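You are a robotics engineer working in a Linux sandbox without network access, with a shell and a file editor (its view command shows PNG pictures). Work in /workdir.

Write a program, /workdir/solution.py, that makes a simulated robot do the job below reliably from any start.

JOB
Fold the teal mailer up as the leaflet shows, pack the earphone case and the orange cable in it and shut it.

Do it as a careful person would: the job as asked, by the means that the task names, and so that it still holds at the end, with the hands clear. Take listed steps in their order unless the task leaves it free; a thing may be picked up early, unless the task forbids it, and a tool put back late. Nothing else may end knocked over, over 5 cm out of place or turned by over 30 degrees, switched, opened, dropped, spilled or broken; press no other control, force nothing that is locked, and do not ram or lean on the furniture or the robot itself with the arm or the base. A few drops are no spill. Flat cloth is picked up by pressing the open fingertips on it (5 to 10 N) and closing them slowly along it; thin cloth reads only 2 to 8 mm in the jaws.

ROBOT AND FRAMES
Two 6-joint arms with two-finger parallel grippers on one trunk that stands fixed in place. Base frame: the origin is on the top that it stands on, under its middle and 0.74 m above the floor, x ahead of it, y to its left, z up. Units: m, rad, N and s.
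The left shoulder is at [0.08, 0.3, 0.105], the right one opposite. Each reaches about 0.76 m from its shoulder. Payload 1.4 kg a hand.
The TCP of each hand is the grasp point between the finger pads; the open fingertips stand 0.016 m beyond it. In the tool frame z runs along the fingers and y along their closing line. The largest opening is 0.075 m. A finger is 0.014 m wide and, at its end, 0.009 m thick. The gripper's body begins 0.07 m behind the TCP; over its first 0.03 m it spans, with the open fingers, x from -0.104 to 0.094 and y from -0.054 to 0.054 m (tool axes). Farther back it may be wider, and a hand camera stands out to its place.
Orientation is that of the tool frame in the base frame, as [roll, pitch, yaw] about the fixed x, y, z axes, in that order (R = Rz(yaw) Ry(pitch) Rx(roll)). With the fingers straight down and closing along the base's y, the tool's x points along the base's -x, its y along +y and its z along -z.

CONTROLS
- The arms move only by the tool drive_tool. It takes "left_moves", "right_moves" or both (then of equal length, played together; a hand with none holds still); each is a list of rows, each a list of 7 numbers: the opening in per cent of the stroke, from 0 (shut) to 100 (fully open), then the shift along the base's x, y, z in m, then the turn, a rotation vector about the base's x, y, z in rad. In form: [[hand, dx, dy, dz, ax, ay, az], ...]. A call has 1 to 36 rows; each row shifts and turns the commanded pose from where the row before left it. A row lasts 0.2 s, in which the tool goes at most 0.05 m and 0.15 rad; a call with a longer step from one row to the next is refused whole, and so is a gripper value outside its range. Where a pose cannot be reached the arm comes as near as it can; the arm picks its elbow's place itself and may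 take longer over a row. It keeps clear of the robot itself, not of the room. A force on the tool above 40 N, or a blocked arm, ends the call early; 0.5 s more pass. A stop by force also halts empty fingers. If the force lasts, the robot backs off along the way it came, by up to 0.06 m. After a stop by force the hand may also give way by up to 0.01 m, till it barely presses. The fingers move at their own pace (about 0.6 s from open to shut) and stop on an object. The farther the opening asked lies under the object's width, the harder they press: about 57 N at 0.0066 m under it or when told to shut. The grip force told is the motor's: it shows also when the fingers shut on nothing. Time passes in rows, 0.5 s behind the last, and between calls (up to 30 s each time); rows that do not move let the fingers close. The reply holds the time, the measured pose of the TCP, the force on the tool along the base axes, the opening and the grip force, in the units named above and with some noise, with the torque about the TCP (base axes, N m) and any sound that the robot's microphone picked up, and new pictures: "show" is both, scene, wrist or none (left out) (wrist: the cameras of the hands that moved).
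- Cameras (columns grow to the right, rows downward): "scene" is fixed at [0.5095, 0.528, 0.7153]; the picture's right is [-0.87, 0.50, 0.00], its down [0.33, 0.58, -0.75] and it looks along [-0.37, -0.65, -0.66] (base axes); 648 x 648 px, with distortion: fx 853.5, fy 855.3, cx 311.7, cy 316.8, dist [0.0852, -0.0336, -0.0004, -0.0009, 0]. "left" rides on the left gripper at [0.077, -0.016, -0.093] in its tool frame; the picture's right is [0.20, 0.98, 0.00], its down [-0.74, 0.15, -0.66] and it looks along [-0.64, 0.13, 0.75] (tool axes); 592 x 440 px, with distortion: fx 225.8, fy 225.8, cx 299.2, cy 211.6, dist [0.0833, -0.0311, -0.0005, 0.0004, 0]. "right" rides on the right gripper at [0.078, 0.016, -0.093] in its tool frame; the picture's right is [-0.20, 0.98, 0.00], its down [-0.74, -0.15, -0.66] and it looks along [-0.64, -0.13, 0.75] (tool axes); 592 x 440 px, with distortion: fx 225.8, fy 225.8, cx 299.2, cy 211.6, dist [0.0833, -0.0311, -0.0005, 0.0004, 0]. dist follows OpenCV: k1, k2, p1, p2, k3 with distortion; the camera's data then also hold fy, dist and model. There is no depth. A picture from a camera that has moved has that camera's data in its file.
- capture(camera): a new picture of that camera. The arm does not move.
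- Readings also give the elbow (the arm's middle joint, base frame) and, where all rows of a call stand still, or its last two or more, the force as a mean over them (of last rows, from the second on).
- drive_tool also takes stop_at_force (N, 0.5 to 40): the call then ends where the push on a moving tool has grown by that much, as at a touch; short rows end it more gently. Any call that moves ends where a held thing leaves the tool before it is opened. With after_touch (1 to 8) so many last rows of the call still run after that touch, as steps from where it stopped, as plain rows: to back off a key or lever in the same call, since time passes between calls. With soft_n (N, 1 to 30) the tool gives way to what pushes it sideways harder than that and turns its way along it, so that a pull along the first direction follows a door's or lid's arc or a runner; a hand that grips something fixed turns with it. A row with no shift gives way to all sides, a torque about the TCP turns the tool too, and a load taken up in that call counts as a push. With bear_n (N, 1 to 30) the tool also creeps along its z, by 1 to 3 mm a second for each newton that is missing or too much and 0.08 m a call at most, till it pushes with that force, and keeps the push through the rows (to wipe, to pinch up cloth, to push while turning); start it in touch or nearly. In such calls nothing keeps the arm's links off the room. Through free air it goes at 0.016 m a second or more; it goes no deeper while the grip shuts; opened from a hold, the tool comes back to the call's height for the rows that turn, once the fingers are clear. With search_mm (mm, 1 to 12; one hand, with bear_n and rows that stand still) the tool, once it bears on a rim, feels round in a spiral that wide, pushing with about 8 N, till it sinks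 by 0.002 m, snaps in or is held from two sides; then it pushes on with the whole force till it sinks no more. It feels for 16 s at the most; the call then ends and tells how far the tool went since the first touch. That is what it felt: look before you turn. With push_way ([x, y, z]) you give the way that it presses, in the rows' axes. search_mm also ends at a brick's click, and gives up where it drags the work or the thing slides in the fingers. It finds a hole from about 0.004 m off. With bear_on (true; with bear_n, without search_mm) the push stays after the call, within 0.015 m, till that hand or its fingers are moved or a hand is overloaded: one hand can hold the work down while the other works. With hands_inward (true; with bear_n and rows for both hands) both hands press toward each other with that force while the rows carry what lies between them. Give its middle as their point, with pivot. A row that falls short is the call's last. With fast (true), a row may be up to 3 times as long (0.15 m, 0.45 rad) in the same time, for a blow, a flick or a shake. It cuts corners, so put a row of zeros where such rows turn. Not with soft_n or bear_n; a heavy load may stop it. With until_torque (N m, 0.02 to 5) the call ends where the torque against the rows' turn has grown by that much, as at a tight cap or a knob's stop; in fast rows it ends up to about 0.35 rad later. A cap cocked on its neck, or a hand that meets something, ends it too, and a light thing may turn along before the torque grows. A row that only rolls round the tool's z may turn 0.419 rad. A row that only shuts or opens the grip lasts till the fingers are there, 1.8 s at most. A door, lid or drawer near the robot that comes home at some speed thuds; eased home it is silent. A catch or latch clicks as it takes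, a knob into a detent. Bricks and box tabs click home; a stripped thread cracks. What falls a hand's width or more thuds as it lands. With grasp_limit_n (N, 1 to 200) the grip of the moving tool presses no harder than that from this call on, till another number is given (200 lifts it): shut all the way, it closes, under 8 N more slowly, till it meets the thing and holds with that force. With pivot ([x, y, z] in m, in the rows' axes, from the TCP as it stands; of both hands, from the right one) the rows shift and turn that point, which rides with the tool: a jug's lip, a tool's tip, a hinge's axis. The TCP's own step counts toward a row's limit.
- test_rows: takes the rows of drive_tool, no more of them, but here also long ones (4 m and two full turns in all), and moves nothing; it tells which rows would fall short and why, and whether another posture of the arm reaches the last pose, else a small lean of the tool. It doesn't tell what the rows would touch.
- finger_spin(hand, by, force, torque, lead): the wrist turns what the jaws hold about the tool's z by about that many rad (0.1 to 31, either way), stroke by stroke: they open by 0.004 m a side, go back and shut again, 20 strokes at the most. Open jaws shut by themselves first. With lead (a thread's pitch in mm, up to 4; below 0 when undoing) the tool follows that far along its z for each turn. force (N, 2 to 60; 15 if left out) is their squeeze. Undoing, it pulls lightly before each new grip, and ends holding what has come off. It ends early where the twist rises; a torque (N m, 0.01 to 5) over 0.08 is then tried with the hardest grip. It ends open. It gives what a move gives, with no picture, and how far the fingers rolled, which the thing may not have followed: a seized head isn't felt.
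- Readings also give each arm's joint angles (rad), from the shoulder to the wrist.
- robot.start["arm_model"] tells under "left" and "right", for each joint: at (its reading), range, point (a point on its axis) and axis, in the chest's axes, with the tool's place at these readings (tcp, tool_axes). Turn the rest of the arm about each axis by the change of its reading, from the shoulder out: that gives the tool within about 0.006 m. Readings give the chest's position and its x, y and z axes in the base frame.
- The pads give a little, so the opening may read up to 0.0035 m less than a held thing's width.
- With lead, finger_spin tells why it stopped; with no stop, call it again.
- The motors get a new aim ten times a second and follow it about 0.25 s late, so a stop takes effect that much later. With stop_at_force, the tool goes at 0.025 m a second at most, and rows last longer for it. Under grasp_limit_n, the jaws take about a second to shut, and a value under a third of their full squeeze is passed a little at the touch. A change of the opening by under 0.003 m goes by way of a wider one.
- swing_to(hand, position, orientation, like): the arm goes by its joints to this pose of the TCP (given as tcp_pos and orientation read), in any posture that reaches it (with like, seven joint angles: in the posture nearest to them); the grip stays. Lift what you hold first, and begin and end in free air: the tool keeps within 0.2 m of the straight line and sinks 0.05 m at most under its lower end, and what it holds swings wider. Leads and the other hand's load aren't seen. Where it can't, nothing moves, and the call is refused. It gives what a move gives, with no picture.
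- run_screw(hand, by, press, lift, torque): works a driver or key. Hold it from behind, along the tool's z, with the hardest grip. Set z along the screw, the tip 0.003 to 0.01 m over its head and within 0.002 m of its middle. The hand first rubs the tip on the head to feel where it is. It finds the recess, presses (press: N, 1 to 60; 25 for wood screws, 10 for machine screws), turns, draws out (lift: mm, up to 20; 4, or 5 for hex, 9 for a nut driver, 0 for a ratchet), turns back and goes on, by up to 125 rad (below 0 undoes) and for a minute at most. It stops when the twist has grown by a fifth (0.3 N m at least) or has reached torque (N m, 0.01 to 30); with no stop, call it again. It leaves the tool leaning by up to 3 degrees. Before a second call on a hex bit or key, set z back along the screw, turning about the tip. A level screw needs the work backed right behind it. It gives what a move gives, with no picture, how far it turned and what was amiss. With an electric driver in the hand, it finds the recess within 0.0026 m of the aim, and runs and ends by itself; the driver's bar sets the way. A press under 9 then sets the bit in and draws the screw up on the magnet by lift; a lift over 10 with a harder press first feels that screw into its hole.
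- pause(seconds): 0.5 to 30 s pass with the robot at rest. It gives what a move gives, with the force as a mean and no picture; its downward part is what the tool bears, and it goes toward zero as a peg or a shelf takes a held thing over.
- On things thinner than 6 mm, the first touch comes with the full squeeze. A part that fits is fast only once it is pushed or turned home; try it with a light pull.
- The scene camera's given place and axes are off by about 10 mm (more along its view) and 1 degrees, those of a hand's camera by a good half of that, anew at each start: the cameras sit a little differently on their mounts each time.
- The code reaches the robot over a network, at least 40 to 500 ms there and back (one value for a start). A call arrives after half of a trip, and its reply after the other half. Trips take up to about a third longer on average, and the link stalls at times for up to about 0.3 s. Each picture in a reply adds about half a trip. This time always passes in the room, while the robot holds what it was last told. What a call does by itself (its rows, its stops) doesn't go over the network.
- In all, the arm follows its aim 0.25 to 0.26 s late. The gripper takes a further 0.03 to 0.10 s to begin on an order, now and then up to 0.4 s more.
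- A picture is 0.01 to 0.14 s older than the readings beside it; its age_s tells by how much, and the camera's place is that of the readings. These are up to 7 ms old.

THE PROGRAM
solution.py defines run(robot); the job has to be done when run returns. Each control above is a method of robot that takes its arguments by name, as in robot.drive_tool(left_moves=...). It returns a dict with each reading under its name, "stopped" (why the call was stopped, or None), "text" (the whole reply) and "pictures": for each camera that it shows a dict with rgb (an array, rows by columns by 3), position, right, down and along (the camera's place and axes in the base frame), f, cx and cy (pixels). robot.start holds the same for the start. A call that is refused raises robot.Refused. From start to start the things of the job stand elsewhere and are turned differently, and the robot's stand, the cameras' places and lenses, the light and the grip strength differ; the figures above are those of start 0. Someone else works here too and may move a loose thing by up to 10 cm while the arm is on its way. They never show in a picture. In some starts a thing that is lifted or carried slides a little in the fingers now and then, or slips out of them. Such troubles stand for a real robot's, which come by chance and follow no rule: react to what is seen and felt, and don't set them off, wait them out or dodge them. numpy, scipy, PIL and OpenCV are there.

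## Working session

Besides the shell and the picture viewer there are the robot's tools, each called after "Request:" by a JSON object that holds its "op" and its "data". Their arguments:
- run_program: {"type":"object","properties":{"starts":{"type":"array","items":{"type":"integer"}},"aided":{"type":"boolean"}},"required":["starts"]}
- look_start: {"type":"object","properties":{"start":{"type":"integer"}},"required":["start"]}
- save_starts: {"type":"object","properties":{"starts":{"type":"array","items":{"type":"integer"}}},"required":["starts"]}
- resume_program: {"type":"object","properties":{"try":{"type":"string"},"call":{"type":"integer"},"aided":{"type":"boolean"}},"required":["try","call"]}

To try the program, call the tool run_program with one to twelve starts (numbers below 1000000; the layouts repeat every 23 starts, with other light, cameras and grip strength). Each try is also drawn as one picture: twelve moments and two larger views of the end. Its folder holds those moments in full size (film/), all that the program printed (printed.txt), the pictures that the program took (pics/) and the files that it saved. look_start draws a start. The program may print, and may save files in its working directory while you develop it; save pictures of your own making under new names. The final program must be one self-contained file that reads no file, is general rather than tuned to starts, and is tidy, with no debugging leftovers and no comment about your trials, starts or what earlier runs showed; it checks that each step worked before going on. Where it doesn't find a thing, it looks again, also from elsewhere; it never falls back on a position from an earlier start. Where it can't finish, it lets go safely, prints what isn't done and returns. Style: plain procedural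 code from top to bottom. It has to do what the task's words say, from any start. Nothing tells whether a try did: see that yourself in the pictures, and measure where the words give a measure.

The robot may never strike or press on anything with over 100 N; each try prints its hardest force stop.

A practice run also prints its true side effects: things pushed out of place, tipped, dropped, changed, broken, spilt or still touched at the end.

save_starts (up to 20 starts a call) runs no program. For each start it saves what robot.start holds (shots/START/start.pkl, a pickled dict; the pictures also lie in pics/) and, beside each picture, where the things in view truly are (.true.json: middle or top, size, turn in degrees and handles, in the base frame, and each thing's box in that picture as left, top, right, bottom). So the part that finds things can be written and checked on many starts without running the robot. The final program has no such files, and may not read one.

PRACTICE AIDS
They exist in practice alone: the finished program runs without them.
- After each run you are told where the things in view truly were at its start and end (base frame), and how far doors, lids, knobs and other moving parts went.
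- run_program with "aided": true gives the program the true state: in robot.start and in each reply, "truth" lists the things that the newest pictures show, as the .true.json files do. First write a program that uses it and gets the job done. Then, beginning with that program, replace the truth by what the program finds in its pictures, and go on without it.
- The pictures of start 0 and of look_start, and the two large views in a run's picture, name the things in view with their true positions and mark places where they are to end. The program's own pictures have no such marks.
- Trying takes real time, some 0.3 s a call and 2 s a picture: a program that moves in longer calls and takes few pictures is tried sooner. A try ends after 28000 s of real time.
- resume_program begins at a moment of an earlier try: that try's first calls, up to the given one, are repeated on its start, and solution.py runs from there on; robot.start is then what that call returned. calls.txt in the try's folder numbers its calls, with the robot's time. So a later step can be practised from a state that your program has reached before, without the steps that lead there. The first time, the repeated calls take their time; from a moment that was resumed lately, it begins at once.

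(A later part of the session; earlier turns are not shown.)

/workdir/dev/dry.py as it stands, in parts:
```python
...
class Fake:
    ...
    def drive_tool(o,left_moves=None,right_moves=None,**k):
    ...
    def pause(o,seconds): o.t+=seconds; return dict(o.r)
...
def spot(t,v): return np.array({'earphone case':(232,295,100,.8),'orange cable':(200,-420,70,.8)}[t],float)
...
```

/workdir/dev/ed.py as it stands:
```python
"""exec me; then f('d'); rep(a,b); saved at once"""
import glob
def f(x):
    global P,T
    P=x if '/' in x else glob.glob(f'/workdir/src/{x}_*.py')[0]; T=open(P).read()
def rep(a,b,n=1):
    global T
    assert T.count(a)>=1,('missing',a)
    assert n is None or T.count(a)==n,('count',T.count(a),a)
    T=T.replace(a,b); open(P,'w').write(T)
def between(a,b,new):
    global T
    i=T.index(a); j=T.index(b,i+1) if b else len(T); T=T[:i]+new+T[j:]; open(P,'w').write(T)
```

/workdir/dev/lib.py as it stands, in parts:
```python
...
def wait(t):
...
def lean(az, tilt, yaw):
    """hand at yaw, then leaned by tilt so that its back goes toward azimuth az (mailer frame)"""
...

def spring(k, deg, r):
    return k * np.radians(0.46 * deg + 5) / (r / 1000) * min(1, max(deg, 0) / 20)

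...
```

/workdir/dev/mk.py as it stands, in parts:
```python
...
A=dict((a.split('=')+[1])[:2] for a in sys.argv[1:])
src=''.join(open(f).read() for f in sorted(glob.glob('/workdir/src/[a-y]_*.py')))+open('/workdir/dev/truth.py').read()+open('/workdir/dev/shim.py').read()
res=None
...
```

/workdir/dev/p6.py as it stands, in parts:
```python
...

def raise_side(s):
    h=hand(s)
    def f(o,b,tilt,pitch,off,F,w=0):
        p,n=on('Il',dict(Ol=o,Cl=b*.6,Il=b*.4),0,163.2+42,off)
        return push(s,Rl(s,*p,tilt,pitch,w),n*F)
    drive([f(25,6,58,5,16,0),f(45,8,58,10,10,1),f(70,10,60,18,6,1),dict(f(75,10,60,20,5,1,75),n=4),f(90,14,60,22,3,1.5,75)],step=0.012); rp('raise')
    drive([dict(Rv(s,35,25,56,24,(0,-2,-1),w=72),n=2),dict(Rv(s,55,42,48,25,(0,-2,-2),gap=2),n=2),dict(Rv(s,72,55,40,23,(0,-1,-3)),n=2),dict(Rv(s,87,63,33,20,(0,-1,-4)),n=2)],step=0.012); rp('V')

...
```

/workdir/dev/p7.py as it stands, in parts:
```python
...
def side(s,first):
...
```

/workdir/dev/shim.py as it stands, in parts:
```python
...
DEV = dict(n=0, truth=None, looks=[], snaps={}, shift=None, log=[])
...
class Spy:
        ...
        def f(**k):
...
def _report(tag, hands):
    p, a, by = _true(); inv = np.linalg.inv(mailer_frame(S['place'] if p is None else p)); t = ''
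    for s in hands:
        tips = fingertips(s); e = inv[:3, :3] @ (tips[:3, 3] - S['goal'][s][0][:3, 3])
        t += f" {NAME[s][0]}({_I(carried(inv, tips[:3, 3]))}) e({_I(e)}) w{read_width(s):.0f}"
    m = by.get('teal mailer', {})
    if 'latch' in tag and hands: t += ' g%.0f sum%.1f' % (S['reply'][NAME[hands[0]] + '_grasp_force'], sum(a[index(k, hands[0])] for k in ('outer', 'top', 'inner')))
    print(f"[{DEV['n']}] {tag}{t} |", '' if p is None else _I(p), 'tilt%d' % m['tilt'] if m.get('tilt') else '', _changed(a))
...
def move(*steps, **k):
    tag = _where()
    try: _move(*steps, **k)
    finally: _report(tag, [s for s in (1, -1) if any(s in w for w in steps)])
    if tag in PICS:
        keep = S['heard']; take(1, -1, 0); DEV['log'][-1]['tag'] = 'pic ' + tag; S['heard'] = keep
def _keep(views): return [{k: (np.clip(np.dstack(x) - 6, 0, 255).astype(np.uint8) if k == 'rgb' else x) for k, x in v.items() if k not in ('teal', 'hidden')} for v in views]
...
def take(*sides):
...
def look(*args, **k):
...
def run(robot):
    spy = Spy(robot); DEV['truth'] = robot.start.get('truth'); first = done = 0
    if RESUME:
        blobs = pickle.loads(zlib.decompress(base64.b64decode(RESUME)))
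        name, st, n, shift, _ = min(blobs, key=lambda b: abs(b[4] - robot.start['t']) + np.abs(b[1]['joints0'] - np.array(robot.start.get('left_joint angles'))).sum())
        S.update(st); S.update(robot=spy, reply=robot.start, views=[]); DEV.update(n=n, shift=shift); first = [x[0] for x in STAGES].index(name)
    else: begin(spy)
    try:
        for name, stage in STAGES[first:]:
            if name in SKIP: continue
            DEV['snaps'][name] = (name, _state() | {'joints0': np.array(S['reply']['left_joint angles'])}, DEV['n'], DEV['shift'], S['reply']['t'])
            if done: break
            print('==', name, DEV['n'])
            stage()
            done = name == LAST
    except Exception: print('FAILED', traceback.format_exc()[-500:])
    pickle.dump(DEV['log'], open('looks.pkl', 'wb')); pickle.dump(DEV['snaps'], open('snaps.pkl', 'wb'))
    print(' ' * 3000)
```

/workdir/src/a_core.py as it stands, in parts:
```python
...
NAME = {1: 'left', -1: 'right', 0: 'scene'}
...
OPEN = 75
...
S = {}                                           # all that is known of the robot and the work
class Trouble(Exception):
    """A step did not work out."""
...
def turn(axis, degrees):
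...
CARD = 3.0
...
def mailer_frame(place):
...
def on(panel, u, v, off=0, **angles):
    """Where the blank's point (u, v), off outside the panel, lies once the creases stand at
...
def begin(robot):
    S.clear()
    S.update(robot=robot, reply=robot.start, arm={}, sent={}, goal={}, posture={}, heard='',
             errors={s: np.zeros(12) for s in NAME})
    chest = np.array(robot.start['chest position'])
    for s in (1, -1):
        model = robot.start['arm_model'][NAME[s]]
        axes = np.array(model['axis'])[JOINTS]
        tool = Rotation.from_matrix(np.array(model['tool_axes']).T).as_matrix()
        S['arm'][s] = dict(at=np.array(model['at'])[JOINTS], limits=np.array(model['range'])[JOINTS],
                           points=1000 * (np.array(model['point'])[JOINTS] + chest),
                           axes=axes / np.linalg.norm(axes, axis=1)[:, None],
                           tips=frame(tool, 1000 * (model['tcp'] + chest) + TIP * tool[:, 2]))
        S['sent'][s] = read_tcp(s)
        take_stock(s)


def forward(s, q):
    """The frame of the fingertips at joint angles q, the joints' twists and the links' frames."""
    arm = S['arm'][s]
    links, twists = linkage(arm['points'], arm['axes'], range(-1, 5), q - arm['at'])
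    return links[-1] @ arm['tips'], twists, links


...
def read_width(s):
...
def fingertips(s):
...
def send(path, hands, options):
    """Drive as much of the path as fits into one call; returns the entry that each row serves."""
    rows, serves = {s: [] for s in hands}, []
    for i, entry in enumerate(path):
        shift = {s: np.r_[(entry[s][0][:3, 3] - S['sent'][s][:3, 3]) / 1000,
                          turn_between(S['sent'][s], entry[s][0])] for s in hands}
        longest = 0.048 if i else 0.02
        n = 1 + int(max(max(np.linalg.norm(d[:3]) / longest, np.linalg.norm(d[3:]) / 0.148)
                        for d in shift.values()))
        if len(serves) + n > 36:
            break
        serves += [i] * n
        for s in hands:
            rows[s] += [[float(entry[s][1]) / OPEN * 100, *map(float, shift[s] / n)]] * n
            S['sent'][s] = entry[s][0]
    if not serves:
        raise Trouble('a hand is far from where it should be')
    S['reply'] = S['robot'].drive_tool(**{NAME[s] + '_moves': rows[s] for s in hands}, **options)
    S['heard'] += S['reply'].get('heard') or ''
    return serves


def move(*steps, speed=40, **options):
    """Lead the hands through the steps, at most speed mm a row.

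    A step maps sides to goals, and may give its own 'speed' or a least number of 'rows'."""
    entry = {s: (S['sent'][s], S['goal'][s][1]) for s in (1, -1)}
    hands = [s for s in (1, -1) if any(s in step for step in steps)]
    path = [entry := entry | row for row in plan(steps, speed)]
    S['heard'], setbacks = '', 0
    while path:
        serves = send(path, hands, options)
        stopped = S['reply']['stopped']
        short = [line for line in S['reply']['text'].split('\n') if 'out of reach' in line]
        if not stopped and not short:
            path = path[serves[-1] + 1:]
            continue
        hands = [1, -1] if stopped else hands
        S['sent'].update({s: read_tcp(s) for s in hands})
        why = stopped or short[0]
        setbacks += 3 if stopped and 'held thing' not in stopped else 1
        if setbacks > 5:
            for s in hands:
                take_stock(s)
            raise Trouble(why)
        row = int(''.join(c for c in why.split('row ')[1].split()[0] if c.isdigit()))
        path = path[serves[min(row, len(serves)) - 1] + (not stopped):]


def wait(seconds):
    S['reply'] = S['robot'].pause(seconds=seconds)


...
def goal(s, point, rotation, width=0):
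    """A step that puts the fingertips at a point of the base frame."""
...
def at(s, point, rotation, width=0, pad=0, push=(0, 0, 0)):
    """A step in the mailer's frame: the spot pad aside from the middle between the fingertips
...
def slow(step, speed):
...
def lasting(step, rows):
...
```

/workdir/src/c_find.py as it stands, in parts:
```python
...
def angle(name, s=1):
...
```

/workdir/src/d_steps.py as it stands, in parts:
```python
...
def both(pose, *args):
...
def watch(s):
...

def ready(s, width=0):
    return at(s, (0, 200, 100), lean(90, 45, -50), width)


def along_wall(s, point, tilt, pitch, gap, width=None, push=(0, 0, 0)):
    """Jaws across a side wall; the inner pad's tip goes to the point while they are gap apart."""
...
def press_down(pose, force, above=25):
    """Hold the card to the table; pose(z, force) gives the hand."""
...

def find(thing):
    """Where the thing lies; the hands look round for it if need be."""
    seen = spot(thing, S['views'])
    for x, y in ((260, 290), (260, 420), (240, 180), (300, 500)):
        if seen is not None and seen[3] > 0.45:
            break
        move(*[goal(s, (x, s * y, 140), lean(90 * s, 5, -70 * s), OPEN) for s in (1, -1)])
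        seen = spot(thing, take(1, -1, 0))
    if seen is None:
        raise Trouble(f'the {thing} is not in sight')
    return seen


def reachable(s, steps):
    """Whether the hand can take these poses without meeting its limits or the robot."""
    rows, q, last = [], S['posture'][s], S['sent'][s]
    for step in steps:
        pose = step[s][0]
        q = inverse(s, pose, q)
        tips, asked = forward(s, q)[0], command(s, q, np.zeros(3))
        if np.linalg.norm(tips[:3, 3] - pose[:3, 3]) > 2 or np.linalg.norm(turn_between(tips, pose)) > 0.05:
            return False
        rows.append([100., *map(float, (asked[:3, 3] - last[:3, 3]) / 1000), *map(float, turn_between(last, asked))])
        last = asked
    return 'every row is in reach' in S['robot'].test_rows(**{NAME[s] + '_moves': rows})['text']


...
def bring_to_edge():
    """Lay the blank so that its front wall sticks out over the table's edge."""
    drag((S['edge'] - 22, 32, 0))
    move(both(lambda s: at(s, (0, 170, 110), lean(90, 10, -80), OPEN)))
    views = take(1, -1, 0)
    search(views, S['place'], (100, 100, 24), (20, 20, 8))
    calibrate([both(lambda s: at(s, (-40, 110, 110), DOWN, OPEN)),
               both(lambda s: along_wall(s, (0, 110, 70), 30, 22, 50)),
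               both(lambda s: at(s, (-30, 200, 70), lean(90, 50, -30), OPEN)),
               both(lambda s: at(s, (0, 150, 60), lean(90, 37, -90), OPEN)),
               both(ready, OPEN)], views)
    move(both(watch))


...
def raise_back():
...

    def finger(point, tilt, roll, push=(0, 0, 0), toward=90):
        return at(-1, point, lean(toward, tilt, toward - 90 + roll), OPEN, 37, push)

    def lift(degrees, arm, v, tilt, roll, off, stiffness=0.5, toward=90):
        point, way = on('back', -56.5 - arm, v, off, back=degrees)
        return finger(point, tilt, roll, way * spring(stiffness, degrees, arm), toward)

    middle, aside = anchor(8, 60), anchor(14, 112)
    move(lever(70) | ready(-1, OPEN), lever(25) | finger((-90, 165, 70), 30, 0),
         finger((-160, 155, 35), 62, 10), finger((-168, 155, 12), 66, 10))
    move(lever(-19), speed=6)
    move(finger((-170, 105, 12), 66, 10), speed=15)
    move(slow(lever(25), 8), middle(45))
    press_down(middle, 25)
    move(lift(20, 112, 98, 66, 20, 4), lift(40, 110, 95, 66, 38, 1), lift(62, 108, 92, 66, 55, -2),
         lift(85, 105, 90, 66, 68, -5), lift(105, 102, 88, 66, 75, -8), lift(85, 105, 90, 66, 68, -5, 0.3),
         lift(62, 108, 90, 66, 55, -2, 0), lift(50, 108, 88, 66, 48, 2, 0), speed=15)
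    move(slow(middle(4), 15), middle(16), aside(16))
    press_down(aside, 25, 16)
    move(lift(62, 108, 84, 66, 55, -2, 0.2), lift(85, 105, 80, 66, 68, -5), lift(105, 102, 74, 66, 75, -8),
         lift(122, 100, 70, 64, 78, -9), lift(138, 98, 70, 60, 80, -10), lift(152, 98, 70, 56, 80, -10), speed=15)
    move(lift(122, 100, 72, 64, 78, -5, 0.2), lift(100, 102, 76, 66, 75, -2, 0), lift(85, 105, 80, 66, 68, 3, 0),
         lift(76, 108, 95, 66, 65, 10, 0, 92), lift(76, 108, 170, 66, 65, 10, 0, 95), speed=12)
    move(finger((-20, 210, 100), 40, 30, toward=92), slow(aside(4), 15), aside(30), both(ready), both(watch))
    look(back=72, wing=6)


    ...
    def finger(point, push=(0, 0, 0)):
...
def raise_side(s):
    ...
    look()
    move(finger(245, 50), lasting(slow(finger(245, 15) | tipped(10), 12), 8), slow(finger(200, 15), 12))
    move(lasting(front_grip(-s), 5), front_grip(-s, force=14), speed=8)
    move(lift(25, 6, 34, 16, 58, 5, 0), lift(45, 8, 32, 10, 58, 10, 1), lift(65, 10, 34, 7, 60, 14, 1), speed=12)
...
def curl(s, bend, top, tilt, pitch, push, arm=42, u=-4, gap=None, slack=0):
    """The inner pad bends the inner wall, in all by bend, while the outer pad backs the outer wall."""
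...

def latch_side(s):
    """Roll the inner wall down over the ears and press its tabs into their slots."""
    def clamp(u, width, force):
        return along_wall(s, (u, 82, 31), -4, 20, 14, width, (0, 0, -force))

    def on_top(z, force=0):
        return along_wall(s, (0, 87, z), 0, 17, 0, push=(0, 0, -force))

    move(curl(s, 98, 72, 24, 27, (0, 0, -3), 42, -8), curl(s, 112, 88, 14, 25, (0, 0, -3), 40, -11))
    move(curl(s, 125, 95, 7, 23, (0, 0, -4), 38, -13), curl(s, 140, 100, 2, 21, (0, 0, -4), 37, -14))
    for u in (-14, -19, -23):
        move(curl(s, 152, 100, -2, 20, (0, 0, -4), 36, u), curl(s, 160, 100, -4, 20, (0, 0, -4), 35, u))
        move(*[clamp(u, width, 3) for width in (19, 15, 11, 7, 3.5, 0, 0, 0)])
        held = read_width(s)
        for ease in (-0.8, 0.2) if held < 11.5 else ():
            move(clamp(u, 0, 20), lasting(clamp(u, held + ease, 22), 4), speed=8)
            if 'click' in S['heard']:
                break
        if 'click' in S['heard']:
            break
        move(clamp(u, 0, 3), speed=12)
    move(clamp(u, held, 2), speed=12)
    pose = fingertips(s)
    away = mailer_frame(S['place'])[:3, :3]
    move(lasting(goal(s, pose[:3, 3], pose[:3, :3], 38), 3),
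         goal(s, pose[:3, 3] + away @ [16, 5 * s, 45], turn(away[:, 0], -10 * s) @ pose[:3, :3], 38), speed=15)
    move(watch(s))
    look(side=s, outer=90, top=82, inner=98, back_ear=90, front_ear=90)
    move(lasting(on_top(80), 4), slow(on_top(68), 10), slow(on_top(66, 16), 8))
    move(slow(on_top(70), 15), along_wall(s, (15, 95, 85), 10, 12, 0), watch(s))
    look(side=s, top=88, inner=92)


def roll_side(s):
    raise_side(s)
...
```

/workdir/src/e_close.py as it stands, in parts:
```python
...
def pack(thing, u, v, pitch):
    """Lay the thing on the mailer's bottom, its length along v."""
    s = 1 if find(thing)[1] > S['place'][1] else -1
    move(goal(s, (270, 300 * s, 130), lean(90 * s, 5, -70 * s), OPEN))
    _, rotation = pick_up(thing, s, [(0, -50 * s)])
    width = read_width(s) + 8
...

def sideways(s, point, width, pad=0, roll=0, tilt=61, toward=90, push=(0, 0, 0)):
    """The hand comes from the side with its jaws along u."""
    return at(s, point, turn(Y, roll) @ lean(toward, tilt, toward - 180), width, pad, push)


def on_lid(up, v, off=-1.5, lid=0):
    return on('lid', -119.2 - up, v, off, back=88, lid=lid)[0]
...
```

```bash
cd /workdir; cat > /tmp/e.py <<'E'
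exec(open('/workdir/dev/ed.py').read())
f('d')
between('def latch_side','def roll_side','''def latch_side(s):
    """Roll the inner wall down over the ears and press its tabs into their slots."""
    def clamp(u, width, force, tilt=-5):
        return along_wall(s, (u, 82 - 0.5 * (tilt + 5), 31), tilt, 20, 14, width, -force * turn(Y, 18) @ Z)

    def on_top(z, force=0):
        return along_wall(s, (0, 87, z), 0, 17, 0, push=(0, 0, -force))

    clicks = S['clicks']
    move(curl(s, 98, 72, 24, 27, (0, 0, -3), 42, -8), curl(s, 112, 88, 14, 25, (0, 0, -3), 40, -11),
         curl(s, 125, 95, 7, 23, (0, 0, -4), 38, -13), curl(s, 140, 100, 2, 21, (0, 0, -4), 37, -14))
    for u in (-15, -19, -23):
        move(curl(s, 152, 100, -2, 20, (0, 0, -4), 36, u), curl(s, 160, 100, -5, 20, (0, 0, -4), 35, u))
        move(*[clamp(u, width, 4) for width in (19, 14, 8, 0, 0, 0)])
        if read_width(s) < 11.5:
            move(lasting(clamp(u, 0, 10, -13), 4))
            move(lasting(clamp(u, 0, 14, -22), 4))
            if S['clicks'] == clicks:
                move(lasting(clamp(u, 0, 20, -12), 5), grasp_limit_n=15)
            move(lasting(clamp(u, 0, 2), 4))
            break
    pose = fingertips(s)
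    away = mailer_frame(S['place'])[:3, :3]
    move(lasting(goal(s, pose[:3, 3], pose[:3, :3], 38), 3),
         goal(s, pose[:3, 3] + away @ [14, 5 * s, 45], turn(away[:, 0], -10 * s) @ pose[:3, :3], 38), speed=15,
         grasp_limit_n=200)
    move(watch(s))
    look(side=s, outer=90, top=82, inner=98, back_ear=90, front_ear=90)
    move(lasting(on_top(80), 4), slow(on_top(68), 10), slow(on_top(66, 16), 8))
    move(slow(on_top(70), 15), along_wall(s, (15, 95, 85), 10, 12, 0), watch(s))
    look(side=s, top=88, inner=92)


''')
rep("""def ready(s""","""def aside(s):
    return goal(s, (260, 290 * s, 140), lean(90 * s, 5, -70 * s), OPEN)


def ready(s""")
rep("middle, aside = anchor","middle, side = anchor"); rep("middle(16), aside(16))","middle(16), side(16))"); rep("press_down(aside, 25","press_down(side, 25"); rep("slow(aside(4), 15), aside(30)","slow(side(4), 15), side(30)")
f('a')
rep("heard='',","clicks=0,")
rep("""def forward(s, q):""","""def call(control, **arguments):
    S['reply'] = getattr(S['robot'], control)(**arguments)
    S['clicks'] += (S['reply'].get('heard') or '').count('click')


def forward(s, q):""")
rep("""    S['reply'] = S['robot'].drive_tool(**{NAME[s] + '_moves': rows[s] for s in hands}, **options)
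    S['heard'] += S['reply'].get('heard') or ''
""","""    call('drive_tool', **{NAME[s] + '_moves': rows[s] for s in hands}, **options)
""")
rep("S['heard'], setbacks = '', 0","setbacks = 0")
rep("S['reply'] = S['robot'].pause(seconds=seconds)","call('pause', seconds=seconds)")
f('e')
rep("""    s = 1 if find(thing)[1] > S['place'][1] else -1
    move(goal(s, (270, 300 * s, 130), lean(90 * s, 5, -70 * s), OPEN))
""","""    move(both(aside))
    S['views'] = take(1, -1, 0)
    s = 1 if find(thing)[1] > S['place'][1] else -1
""")
rep("""    move(watch(s))
    look()""","""    move(both(watch))
    look()""")
f('/workdir/dev/shim.py')
rep("keep = S['heard']; take(1, -1, 0); DEV['log'][-1]['tag'] = 'pic ' + tag; S['heard'] = keep","take(1, -1, 0); DEV['log'][-1]['tag'] = 'pic ' + tag")
rep("S.update(st); S.update(","S['clicks'] = 0; S.update(st); S.update(")
rep("t += ' g%.0f sum%.1f' % (","t += ' t%.0f g%.0f sum%.1f' % (-hands[0] * np.degrees(np.arcsin((inv @ fingertips(hands[0]))[2, 1])), ")
rep("print('FAILED', traceback.format_exc()[-500:])","print('FAILED', traceback.format_exc()[-300:])")
E
python3 /tmp/e.py; python3 dev/mk.py truth from=078:latchL
```

```text
078_start1 152; 078_start12 169; 078_start15 153; 078_start16 164; 078_start20 163; 078_start3 162; 078_start9 164; built 1275
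```

Request:
{"op": "resume_program", "data": {"try": "078_start3", "call": 162, "aided": true}}

```text
start 3: the program ran to its end; ended at 613 s after 185 calls; force stops 0; side effects: parcel on the floor; lost cable on the floor; picture: runs/079_start3/film.png
truly, at the start (base frame, m): teal mailer middle [0.227, -0.077, 0.002], turned 86.0 degrees; earphone case middle [0.152, 0.198, 0.01], turned 94.0 degrees; teal mailer inside top [0.223, -0.077, 0.003], turned 86.0 degrees; orange cable middle [0.21, -0.423, 0.009], turned -168.0 degrees; yellow cloth middle [0.181, -0.615, 0.006]; teal mailer right inner wall middle [0.241, 0.116, 0.002], turned to 0.0 degrees (shut 90.0, open 0.0); teal mailer left inner wall middle [0.213, -0.271, 0.002], turned to 0.0 degrees (shut 90.0, open 0.0); teal mailer right wall top middle [0.239, 0.082, 0.002], turned to 0.0 degrees (shut 90.0, open 0.0); teal mailer right front ear middle [0.322, 0.031, 0.002], turned to -0.0 degrees (shut 90.0, open 0.0); blue towel middle [-0.093, -0.617, 0.01]; teal mailer left wall top middle [0.215, -0.237, 0.002], turned to 0.0 degrees (shut 90.0, open 0.0); teal mailer right outer wall middle [0.236, 0.047, 0.002], turned to -0.0 degrees (shut 90.0, open 0.0); teal mailer left outer wall middle [0.218, -0.202, 0.002], turned to -0.0 degrees (shut 90.0, open 0.0); teal mailer left back ear middle [0.132, -0.186, 0.002], turned to 0.0 degrees (shut 90.0, open 0.0); teal mailer left front ear middle [0.305, -0.198, 0.002], turned to -0.0 degrees (shut 90.0, open 0.0); teal mailer right back ear middle [0.149, 0.044, 0.002], turned to 0.0 degrees (shut 90.0, open 0.0)
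truly, at the end (base frame, m): teal mailer inside top [0.463, 0.018, -0.678], turned 87.0 degrees
truly, parts that move: teal mailer right inner wall turns from 90 (shut) to 0 (open) degrees: 0 at the start, 0 to 110.1 on the way, 83.8 at the end; teal mailer left inner wall turns from 90 (shut) to 0 (open) degrees: 0 at the start, 0 to 111.2 on the way, 95.7 at the end; teal mailer right wall top turns from 90 (shut) to 0 (open) degrees: 0 at the start, 0 to 97.4 on the way, 95.9 at the end; teal mailer right front ear turns from 90 (shut) to 0 (open) degrees: -0 at the start, -42.7 to 165.3 on the way, 89.5 at the end; teal mailer left wall top turns from 90 (shut) to 0 (open) degrees: 0 at the start, 0 to 90.4 on the way, 83.6 at the end; teal mailer right outer wall turns from 90 (shut) to 0 (open) degrees: -0 at the start, -0.1 to 90.7 on the way, 89.5 at the end; teal mailer left outer wall turns from 90 (shut) to 0 (open) degrees: -0 at the start, -0.1 to 90.7 on the way, 89.6 at the end; teal mailer left back ear turns from 90 (shut) to 0 (open) degrees: 0 at the start, -60.2 to 158.2 on the way, 89.5 at the end
```

```bash
cd /workdir; cat > dev/pr.sh <<'E'
#!/bin/bash
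# pr.sh run [from] [to]
d=$(ls -d /workdir/runs/${1}* | sort -V | tail -1); echo $d
grep -v '^ *$' $d/printed.txt | awk "/== ${2}/{p=1} /== ${3:-XX}/{p=0} p" | sed 's/latch_side/la/; s/stopped in row//; s/; the commanded.*//' | cut -c1-${W:-170}
E
dev/pr.sh 079 latchL | grep -vE "raise_side|_front|carry|pick_up|SPOT"
```

```text
/workdir/runs/079_start3
== latchL 162
[163] la:9 l(-2,80,37) e(5,-5,2) w33 t4 g1 sum228.5 | 295,16,17  B=89 Cl=96 EBr=94 EFr=87 F=86 Il=42 L=2 Ol=90 Wr=15
[164] la:12 l(-4,85,32) e(6,-7,0) w22 t-2 g3 sum249.9 | 295,15,15  B=87 Il=62
[165] la:13 l(-6,91,35) e(3,-11,3) w8 t-1 g29 sum270.4 | 292,7,13  Cl=70 Il=110
[166] la:15 l(-7,91,36) e(5,-23,3) w9 t-4 g56 sum270.6 | 295,-1,12  Cl=73 Il=107
[167] la:16 l(-5,92,35) e(4,-39,1) w10 t-7 g56 sum270.7 | 297,-13,13  Cl=76 Il=104
   HEARD click, click
[168] la:18 l(-5,92,31) e(6,-35,-1) w10 t-4 g10 sum270.7 | 297,-13,12  Cl=80 Il=100
[169] la:19 l(-4,92,33) e(2,-11,2) w10 t-2 g13 sum270.6 | 288,5,12  
[170] la:23 l(11,107,78) e(1,1,0) w38 t8 g0 sum268.8 | 288,-4,11  
[171] la:26 l(25,190,126) e(0,1,1) w75 t-0 g0 sum268.8 | 288,-4,11  
[175] LOOK la:27 288,-4,11 B=87 Cl=80 EBl=97 EBr=93 EFl=90 EFr=87 F=85 Il=100 L=2 Ol=90 Wr=15
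[176] la:28 l(4,86,64) e(4,-1,-2) w0 t-0 g41 sum268.9 | 288,-4,11  Cl=86 EFl=90 Il=93
[177] la:29 l(22,165,126) e(2,0,1) w75 t-0 g0 sum268.9 | 288,-4,11  
[181] LOOK la:30 288,-4,11 B=87 Cl=86 EBl=97 EBr=93 EFl=90 EFr=87 F=85 Il=93 L=2 Ol=90 Wr=15
== sideR 181
== latchR 203
[204] la:9 r(-3,-82,34) e(3,6,-2) w34 t4 g0 sum231.5 | 293,-2,-21  Cr=90 Ir=52
[205] la:12 r(-3,-89,31) e(5,7,-1) w24 t-3 g1 sum249.0 | 294,-1,-20  EBr=89 EFr=89 F=84 Ir=70 Or=89
[206] la:13 r(-4,-94,32) e(4,13,0) w9 t-1 g16 sum270.4 | 292,7,-18  Cr=69 Ir=111 Or=90
[207] la:15 r(-4,-94,33) e(5,27,1) w9 t-4 g55 sum270.5 | 295,17,-17 tilt1 Cr=71 Ir=109
[208] la:16 r(-4,-93,33) e(6,48,0) w9 t-6 g56 sum270.6 | 300,33,-17 tilt1 Cr=73 Ir=107
   HEARD click, click
[209] la:18 r(-2,-94,27) e(8,43,-5) w10 t-2 g14 sum270.7 | 300,33,-17  Cr=80 Ir=101
[210] la:19 r(-2,-94,31) e(3,16,0) w9 t-1 g12 sum270.2 | 288,12,-17 tilt1 
[211] la:23 r(7,-106,72) e(-2,1,-5) w38 t9 g0 sum268.9 | 288,20,-14  Wr=74
[212] la:26 r(20,-195,122) e(-1,1,-3) w75 t0 g0 sum268.9 | 288,20,-14  
[216] LOOK la:27 288,20,-14 B=84 Cl=86 Cr=79 EBl=89 EBr=90 EFl=89 EFr=90 F=83 Il=93 Ir=100 Ol=90 Or=90 Wr=74
[217] la:28 r(2,-86,61) e(2,1,-5) w0 t-0 g44 sum270.0 | 288,20,-14  Cr=85 Ir=95
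[218] la:29 r(27,-157,122) e(-1,1,-3) w75 t0 g0 sum268.8 | 287,14,-17  Wr=60
[222] LOOK la:30 287,14,-17 B=84 Cl=86 Cr=84 EBl=89 EBr=89 EFl=89 EFr=89 F=83 Il=93 Ir=95 Ol=90 Or=90 Wr=60
== centre 222
[226] centre:4 l(15,165,125) e(0,1,0) w75 r(29,-165,124) e(0,1,-1) w75 | 303,2,-3  
[230] LOOK centre:5 303,2,-3 B=84 Cl=86 Cr=84 EBl=89 EBr=90 EFl=90 EFr=90 F=87 Il=93 Ir=95 Ol=90 Or=90 Wr=60
== case 230
[231] pack:2 l(-54,282,141) e(2,-4,1) w75 r(-29,-292,140) e(1,1,0) w75 | 303,2,-3  
[243] pack:11 l(5,32,92) e(-1,0,2) w45 | 303,2,-3  
[244] pack:12 l(12,29,15) e(-1,-3,8) w45 | 303,2,-3  
[245] pack:13 l(7,33,88) e(1,1,-2) w53 | 303,2,-3  
[248] pack:17 l(22,165,126) e(2,0,1) w75 r(18,-166,124) e(-2,-1,-1) w75 | 303,2,-3  
[252] LOOK pack:18 303,2,-3 B=84 Cl=86 Cr=84 EBl=89 EBr=90 EFl=90 EFr=90 F=87 Il=93 Ir=95 Ol=90 Or=90 Wr=60
== cable 252
[253] pack:2 l(-55,283,139) e(1,-3,-1) w75 r(-28,-291,137) e(2,2,-3) w75 | 303,2,-3  
[258] find:6 l(-56,283,139) e(0,-3,-1) w75 r(-28,-291,137) e(2,2,-3) w75 | 303,2,-3  
[263] find:6 l(-61,413,140) e(1,-3,0) w75 r(-25,-422,137) e(-1,1,-3) w75 | 303,2,-3  
[268] find:6 l(-55,288,141) e(1,1,1) w75 r(-32,-293,137) e(-2,0,-3) w75 | 303,2,-3  
[273] find:6 l(-61,415,140) e(0,-1,0) w75 r(-27,-423,137) e(-3,0,-3) w75 | 303,2,-3  
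[285] pack:11 r(14,-68,87) e(-1,0,-3) w20 | 302,57,-14  L=1 Wr=78
[286] pack:12 r(-4,-44,28) e(3,6,21) w19 | 296,35,-16  
[287] pack:13 r(16,-43,86) e(0,0,-4) w28 | 296,34,-16  
[290] pack:17 l(1,139,129) e(0,1,4) w75 r(70,-185,122) e(1,1,-3) w74 | 295,33,-15  Wr=60
[294] LOOK pack:18 295,33,-15 B=84 Cl=86 Cr=84 EBl=89 EBr=90 EFl=90 EFr=90 F=86 Il=93 Ir=95 Ol=90 Or=90 Wr=60
== wings 294
[295] grip_lid:1 r(-54,-89,103) e(-3,-1,-3) w0 | 300,54,-20  Wr=90
[299] LOOK fold_wings:2 300,54,-20 B=85 Cl=86 Cr=84 EBl=90 EBr=90 EFl=90 EFr=90 F=86 Il=93 Ir=95 Ol=90 Or=90 Wr=90
[300] fold_wing:10 l(-100,96,116) e(2,0,1) w75 r(-56,-89,102) e(-2,-2,-4) w0 | 294,89,-13  Wr=82
[301] fold_wing:11 l(-44,85,119) e(8,-3,2) w75 r(-59,-90,106) e(-10,3,0) w0 | 293,93,-15  
[302] fold_wing:13 l(-38,73,121) e(5,-5,4) w75 r(-59,-90,108) e(-9,4,2) w0 | 294,94,-15  
[303] fold_wing:13 l(-37,58,122) e(1,-7,5) w75 r(-57,-90,110) e(-7,6,4) w0 | 294,96,-15  
[304] fold_wing:13 l(-37,45,123) e(0,-6,5) w75 r(-53,-90,113) e(-3,7,7) w0 | 295,97,-15  
[305] fold_wing:13 l(-43,32,117) e(-3,-5,3) w61 r(-47,-89,118) e(5,9,12) w0 | 299,97,-16  
[306] fold_wing:13 l(-61,29,118) e(-7,-2,11) w42 r(-72,-89,112) e(5,5,6) w0 | 315,94,-11  T=2 Wl=-4 Wr=78
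[307] fold_wing:14 l(-56,32,120) e(-3,-1,23) w3 r(-60,-86,107) e(0,2,0) w0 | 305,81,-18 tilt1 B=85 L=11 Wr=81
[308] release_lid:1 r(-66,-188,139) e(-1,2,0) w40 | 306,81,-18 tilt1 T=1 Wl=-2 Wr=78
[309] fold_wing:10 l(-56,32,120) e(-3,-1,24) w2 r(-132,-139,110) e(-1,-3,-5) w75 | 305,81,-18 tilt1 
[310] fold_wing:11 l(-56,31,120) e(-3,-1,23) w2 r(-71,-139,119) e(8,3,2) w75 | 305,81,-18 tilt1 
[311] fold_wing:13 l(-57,32,120) e(-3,-2,24) w2 r(-64,-130,122) e(5,3,5) w75 | 305,80,-18  
[312] fold_wing:13 l(-57,31,119) e(-4,-2,23) w2 r(-61,-117,124) e(4,6,7) w75 | 305,80,-18  
[313] fold_wing:13 l(-56,31,120) e(-3,-3,24) w2 r(-59,-103,129) e(0,7,12) w75 | 304,80,-18  
[314] fold_wing:13 l(-56,32,120) e(-3,-2,24) w2 r(-63,-91,125) e(-6,7,11) w61 | 304,80,-18  
[315] fold_wing:13 l(-56,33,120) e(-3,-2,24) w2 r(-62,-83,114) e(-7,4,7) w42 | 304,79,-18 tilt1 Wr=90
[316] fold_wing:14 l(-55,32,120) e(-3,-2,24) w2 r(-57,-79,104) e(-1,3,8) w2 | 304,80,-18 tilt1 L=8 Wr=172
[317] release_wing:4 l(-31,131,137) e(1,-3,-2) w55 | 308,80,-18  L=3 Wl=4
[321] LOOK fold_wings:7 308,80,-18 B=86 Cl=86 Cr=84 EBl=90 EBr=90 EFl=90 EFr=90 F=86 Il=93 Ir=95 L=3 Ol=90 Or=90 Wl=4 Wr=172
== shut 321
[322] fold_tuck:7 l(-136,6,202) e(0,1,0) w75 | 308,80,-18  
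[323] fold_tuck:8 l(-86,-22,201) e(-3,1,0) w74 r(-59,-81,102) e(-3,3,6) w2 | 317,100,-22  B=86 L=7 T=15
[324] fold_tuck:9 l(-63,-22,179) e(0,-1,6) w75 r(-56,-81,103) e(0,3,6) w2 | 319,98,-23  B=88 T=50
[325] fold_tuck:10 l(-67,-31,164) e(-7,-10,16) w66 r(-52,-80,103) e(5,3,7) w2 | 319,98,-23  B=91 Cr=84 L=4 T=52
[326] fold_tuck:11 l(-62,-32,164) e(-8,-12,12) w40 r(-52,-80,103) e(4,3,7) w2 | 319,98,-23  T=40
[327] release_wing:4 r(-25,-184,138) e(-2,1,-1) w55 | 319,99,-24  L=10 T=29 Wr=103
[331] LOOK close_lid:3 319,99,-24 B=91 Cl=86 Cr=84 EBl=90 EBr=90 EFl=90 EFr=90 F=86 Il=93 Ir=96 L=10 Ol=90 Or=90 T=28 Wl=4 Wr=103
[332] shut_lid:8 l(-3,-27,134) e(2,-2,2) w41 | 335,124,-27  Cl=89 Il=91 L=48 Wl=-2
[333] shut_lid:9 r(-76,-57,38) e(-1,0,2) w0 | 335,125,-27  
[334] shut_lid:11 l(14,-31,115) e(-1,0,-4) w41 r(-66,-60,37) e(1,-1,1) w0 | 330,133,-25  Cl=92 Il=87 L=65 Wl=-12
[335] shut_lid:11 l(23,-31,101) e(-2,1,-5) w41 r(-63,-61,38) e(3,-1,2) w0 | 329,134,-25  Cl=95 Il=85 L=75 Wl=-16
[336] shut_lid:11 l(25,-33,93) e(-4,-1,-2) w41 r(-63,-61,38) e(4,0,2) w0 | 330,134,-25  L=81 Wl=-20
[337] shut_lid:11 l(27,-35,91) e(-5,-2,8) w41 r(-63,-60,38) e(5,-1,2) w0 | 330,134,-24  L=83
[338] shut_lid:12 l(30,-32,95) e(-12,-2,12) w50 r(-70,-61,37) e(0,1,1) w0 | 333,132,-26 tilt4 
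[339] shut_lid:13 l(33,-23,93) e(-8,3,11) w70 | 352,125,-34 tilt18 L=77 Wl=-16
[340] shut_lid:14 l(35,-22,89) e(-8,4,20) w70 | 353,125,-34 tilt19 L=84 Wl=-21
   HEARD thud, thud, thud
[342] shut_lid:16 l(-77,7,149) e(1,-2,-1) w70 r(-253,-117,101) e(0,3,1) w0 | 453,62,-12 tilt78 
[343] shut_lid:18 l(-68,221,127) e(1,-3,2) w75 r(-183,-85,123) e(-1,1,-2) w75 | 458,14,-4 tilt83 
[347] LOOK shut_lid:19 319,99,-24 B=91 Cl=86 Cr=84 EBl=90 EBr=90 EFl=90 EFr=90 F=86 Il=93 Ir=96 L=10 Ol=90 Or=90 T=28 Wl=4 Wr=103 None
```

```bash
cd /workdir; dev/pr.sh 079 sideR latchR; dev/pr.sh 079 cable wings | grep -E "SPOT|pick"; cat > /tmp/e.py <<'E'
exec(open('/workdir/dev/ed.py').read())
f('d')
rep('''def raise_side(s):''','''def flatten_wing(s):
    """Push the lid's wing back out of the side flap's way, while the other hand holds the front wall."""
    def fold(degrees, off, force=0):
        point, way = on('wing', -176, 118, -CARD - off, back=angle('back'), lid=angle('lid'), wing=degrees)
        return sideways(s, point, 0, push=-force * way)

    bent = angle('wing', s)
    move(sideways(s, (-5, 165, 130), 0), slow(fold(bent, 24), 25), slow(fold(0, 8, 1), 8), slow(fold(-14, 6, 2), 8))
    wait(1)
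    move(slow(fold(0, 24), 15), sideways(s, (-5, 185, 125), 0), at(s, (0, 220, 100), lean(95, 48, -35)))


def raise_side(s):''')
rep("""    look()
    move(finger(245, 50)""","""    look()
    if angle('wing', s) > 5:
        flatten_wing(s)
        look(side=s, wing=-3)
    move(finger(245, 50)""")
rep('''def spring(''','''def sideways(s, point, width, pad=0, roll=0, tilt=61, toward=90, push=(0, 0, 0)):
    """The hand comes from the side with its jaws along u."""
    return at(s, point, turn(Y, roll) @ lean(toward, tilt, toward - 180), width, pad, push)


def spring(''')
f('e')
between('def sideways','def on_lid','')
E
python3 /tmp/e.py; python3 dev/dry.py 077_start16 sideR; python3 dev/mk.py truth from=078:latchL
```

```text
/workdir/runs/079_start3
== sideR 181
[182] grip_front:1 l(59,45,24) e(1,0,2) w2 | 285,-2,9  
[183] carry:6 l(59,46,24) e(-3,1,2) w2 r(15,-221,99) e(-1,1,-1) w0 | 314,-15,-3  
[187] LOOK raise_side:15 314,-15,-3 B=86 Cl=86 EBl=97 EBr=93 EFl=90 EFr=87 F=86 Il=93 L=2 Ol=90 Wr=15
[188] raise_side:16 l(59,48,32) e(1,0,2) w2 r(20,-203,12) e(-1,-1,-3) w0 | 312,-12,-5 tilt10 
[189] raise_side:17 l(59,47,22) e(2,3,0) w2 | 313,-11,-5  Cr=7 Ir=6 Or=10
[190] raise_side:18 r(10,-142,92) e(1,1,-4) w0 | 313,-11,-6  Or=62
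[191] carry:6 l(58,44,24) e(0,1,2) w2 r(8,-141,94) e(-1,2,-2) w0 | 296,-20,-15  
[195] LOOK raise_side:20 296,-20,-15 B=86 Cl=86 Cr=5 EBl=90 EBr=93 EFl=90 EFr=87 F=86 Il=93 Ir=5 L=2 Ol=90 Or=64 Wr=15
[196] raise_side:21 l(57,46,22) e(-1,6,0) w2 r(6,-112,79) e(-1,0,-2) w75 | 295,-13,-17 tilt1 B=83 Cr=4 EBl=90 EFr=90 Ir=3 Or=90 Wr=90
[197] raise_side:23 r(4,-77,51) e(3,1,-5) w60 | 294,-12,-17  Cr=80 EFr=97 Ir=11 Wr=78
[198] release_front:1 l(39,125,100) e(2,0,0) w30 | 294,-12,-18  EFr=94
[199] raise_side:26 l(18,159,124) e(2,0,-1) w74 | 294,-12,-18  L=-1
[203] LOOK raise_side:27 294,-12,-18 B=84 Cl=86 Cr=80 EBl=90 EBr=94 EFl=90 EFr=94 F=85 Il=93 Ir=10 Ol=90 Or=91 Wr=78
   SPOT orange cable [240.  344.  180.    0.2] None
   SPOT orange cable [239.  344.  180.    0.2] None
   SPOT orange cable [ 203.2 -428.8    7.4    0.6] ('202,-424,9', -169)
   SPOT orange cable [240.  344.  180.    0.2] ('202,-424,9', -169)
   SPOT orange cable [242.  343.  180.    0.2] None
   SPOT orange cable [ 202.8 -428.     9.5    0.6] ('202,-424,9', -169)
[279] pick_up:13 r(-83,-432,69) e(-2,2,-1) w75 | 303,2,-3  
   SPOT orange cable [ 200.5 -426.5   11.     0.7] ('202,-424,9', -169)
[282] pick_up:18 r(-84,-432,3) e(-1,1,-1) w75 | 303,2,-3  
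[283] pick_up:19 r(-85,-432,3) e(-2,0,-1) w20 | 303,2,-3  
[284] pick_up:20 r(-84,-431,65) e(-1,1,-5) w20 | 303,2,-3  
   SPOT orange cable [272.7  -2.7 126.4   0.5] ('273,-12,12', -56)
== sideR 0
078_start1 152; 078_start12 169; 078_start15 153; 078_start16 164; 078_start20 163; 078_start3 162; 078_start9 164; built 1290Traceback (most recent call last):
  File "/workdir/dev/dry.py", line 28, in <module>
    print('==',name,round(S['robot'].t)); stage()
                                          ~~~~~^^
  File "<string>", line 1169, in <lambda>
  File "<string>", line 952, in raise_side
  File "<string>", line 652, in grip_front
  File "<string>", line 259, in move
  File "<string>", line 246, in send
  File "<string>", line 141, in call
KeyError: 'clicks'
```

```bash
cd /workdir; cat > /tmp/e.py <<'E'
exec(open('/workdir/dev/ed.py').read())
f('/workdir/dev/dry.py')
rep("S.update(st)","S['clicks']=0; S.update(st)")
f('d')
between('def find(thing)','def reachable','''def find(thing):
    """Where the thing lies; the hands look round for it if need be."""
    seen = spot(thing, S['views'])
    for x, y in ((260, 290), (260, 420), (240, 180), (300, 500)):
        if seen is not None and seen[3] > 0.4:
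            return seen
        move(*[goal(s, (x, s * y, 140), lean(90 * s, 5, -70 * s), OPEN) for s in (1, -1)])
        S['views'] = take(1, -1, 0)
        seen = spot(thing, S['views'])
    raise Trouble(f'the {thing} is not in sight')


''')
E
python3 /tmp/e.py; python3 dev/dry.py 077_start16 sideR; python3 dev/mk.py truth from=078:latchL
```

```text
== sideR 0
== latchR 40
  short right move 9 1 5 [35. 32. 88. 87. 91. 53.]
== centre 65
== case 77
== cable 97
== wings 119
== shut 155
ok 195
078_start1 152; 078_start12 169; 078_start15 153; 078_start16 164; 078_start20 163; 078_start3 162; 078_start9 164; built 1289
```

Request:
{"op": "resume_program", "data": {"try": "078_start3", "call": 162, "aided": true}}

```text
start 3: the program ran to its end; ended at 614 s after 182 calls; force stops 0; side effects: parcel on the floor; lost cable on the floor; picture: runs/080_start3/film.png
truly, at the start (base frame, m): teal mailer middle [0.227, -0.077, 0.002], turned 86.0 degrees; earphone case middle [0.152, 0.198, 0.01], turned 94.0 degrees; teal mailer inside top [0.223, -0.077, 0.003], turned 86.0 degrees; orange cable middle [0.21, -0.423, 0.009], turned -168.0 degrees; yellow cloth middle [0.181, -0.615, 0.006]; teal mailer right inner wall middle [0.241, 0.116, 0.002], turned to 0.0 degrees (shut 90.0, open 0.0); teal mailer left inner wall middle [0.213, -0.271, 0.002], turned to 0.0 degrees (shut 90.0, open 0.0); teal mailer right wall top middle [0.239, 0.082, 0.002], turned to 0.0 degrees (shut 90.0, open 0.0); teal mailer right front ear middle [0.322, 0.031, 0.002], turned to -0.0 degrees (shut 90.0, open 0.0); blue towel middle [-0.093, -0.617, 0.01]; teal mailer left wall top middle [0.215, -0.237, 0.002], turned to 0.0 degrees (shut 90.0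, open 0.0); teal mailer right outer wall middle [0.236, 0.047, 0.002], turned to -0.0 degrees (shut 90.0, open 0.0); teal mailer left outer wall middle [0.218, -0.202, 0.002], turned to -0.0 degrees (shut 90.0, open 0.0); teal mailer left back ear middle [0.132, -0.186, 0.002], turned to 0.0 degrees (shut 90.0, open 0.0); teal mailer left front ear middle [0.305, -0.198, 0.002], turned to -0.0 degrees (shut 90.0, open 0.0); teal mailer right back ear middle [0.149, 0.044, 0.002], turned to 0.0 degrees (shut 90.0, open 0.0)
truly, at the end (base frame, m): teal mailer middle [0.302, 0.028, -0.738], turned 18.0 degrees; earphone case middle [0.351, 0.017, -0.727], turned 19.0 degrees; teal mailer inside top [0.301, 0.032, -0.737], turned 18.0 degrees; orange cable middle [0.79, -0.384, -0.727], turned 128.0 degrees
truly, parts that move: teal mailer right inner wall turns from 90 (shut) to 0 (open) degrees: 0 at the start, 0 to 109.7 on the way, 94.4 at the end; teal mailer left inner wall turns from 90 (shut) to 0 (open) degrees: 0 at the start, 0 to 111 on the way, 94.6 at the end; teal mailer right wall top turns from 90 (shut) to 0 (open) degrees: 0 at the start, 0 to 98.5 on the way, 84.9 at the end; teal mailer right front ear turns from 90 (shut) to 0 (open) degrees: -0 at the start, -0 to 96.7 on the way, 89.5 at the end; teal mailer left wall top turns from 90 (shut) to 0 (open) degrees: 0 at the start, 0 to 91 on the way, 84.7 at the end; teal mailer right outer wall turns from 90 (shut) to 0 (open) degrees: -0 at the start, -0 to 90.7 on the way, 89.6 at the end; teal mailer left outer wall turns from 90 (shut) to 0 (open) degrees: -0 at the start, -0 to 90.6 on the way, 89.6 at the end; teal mailer left back ear turns from 90 (shut) to 0 (open) degrees: 0 at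 the start, 0 to 93.6 on the way, 89.5 at the end
```

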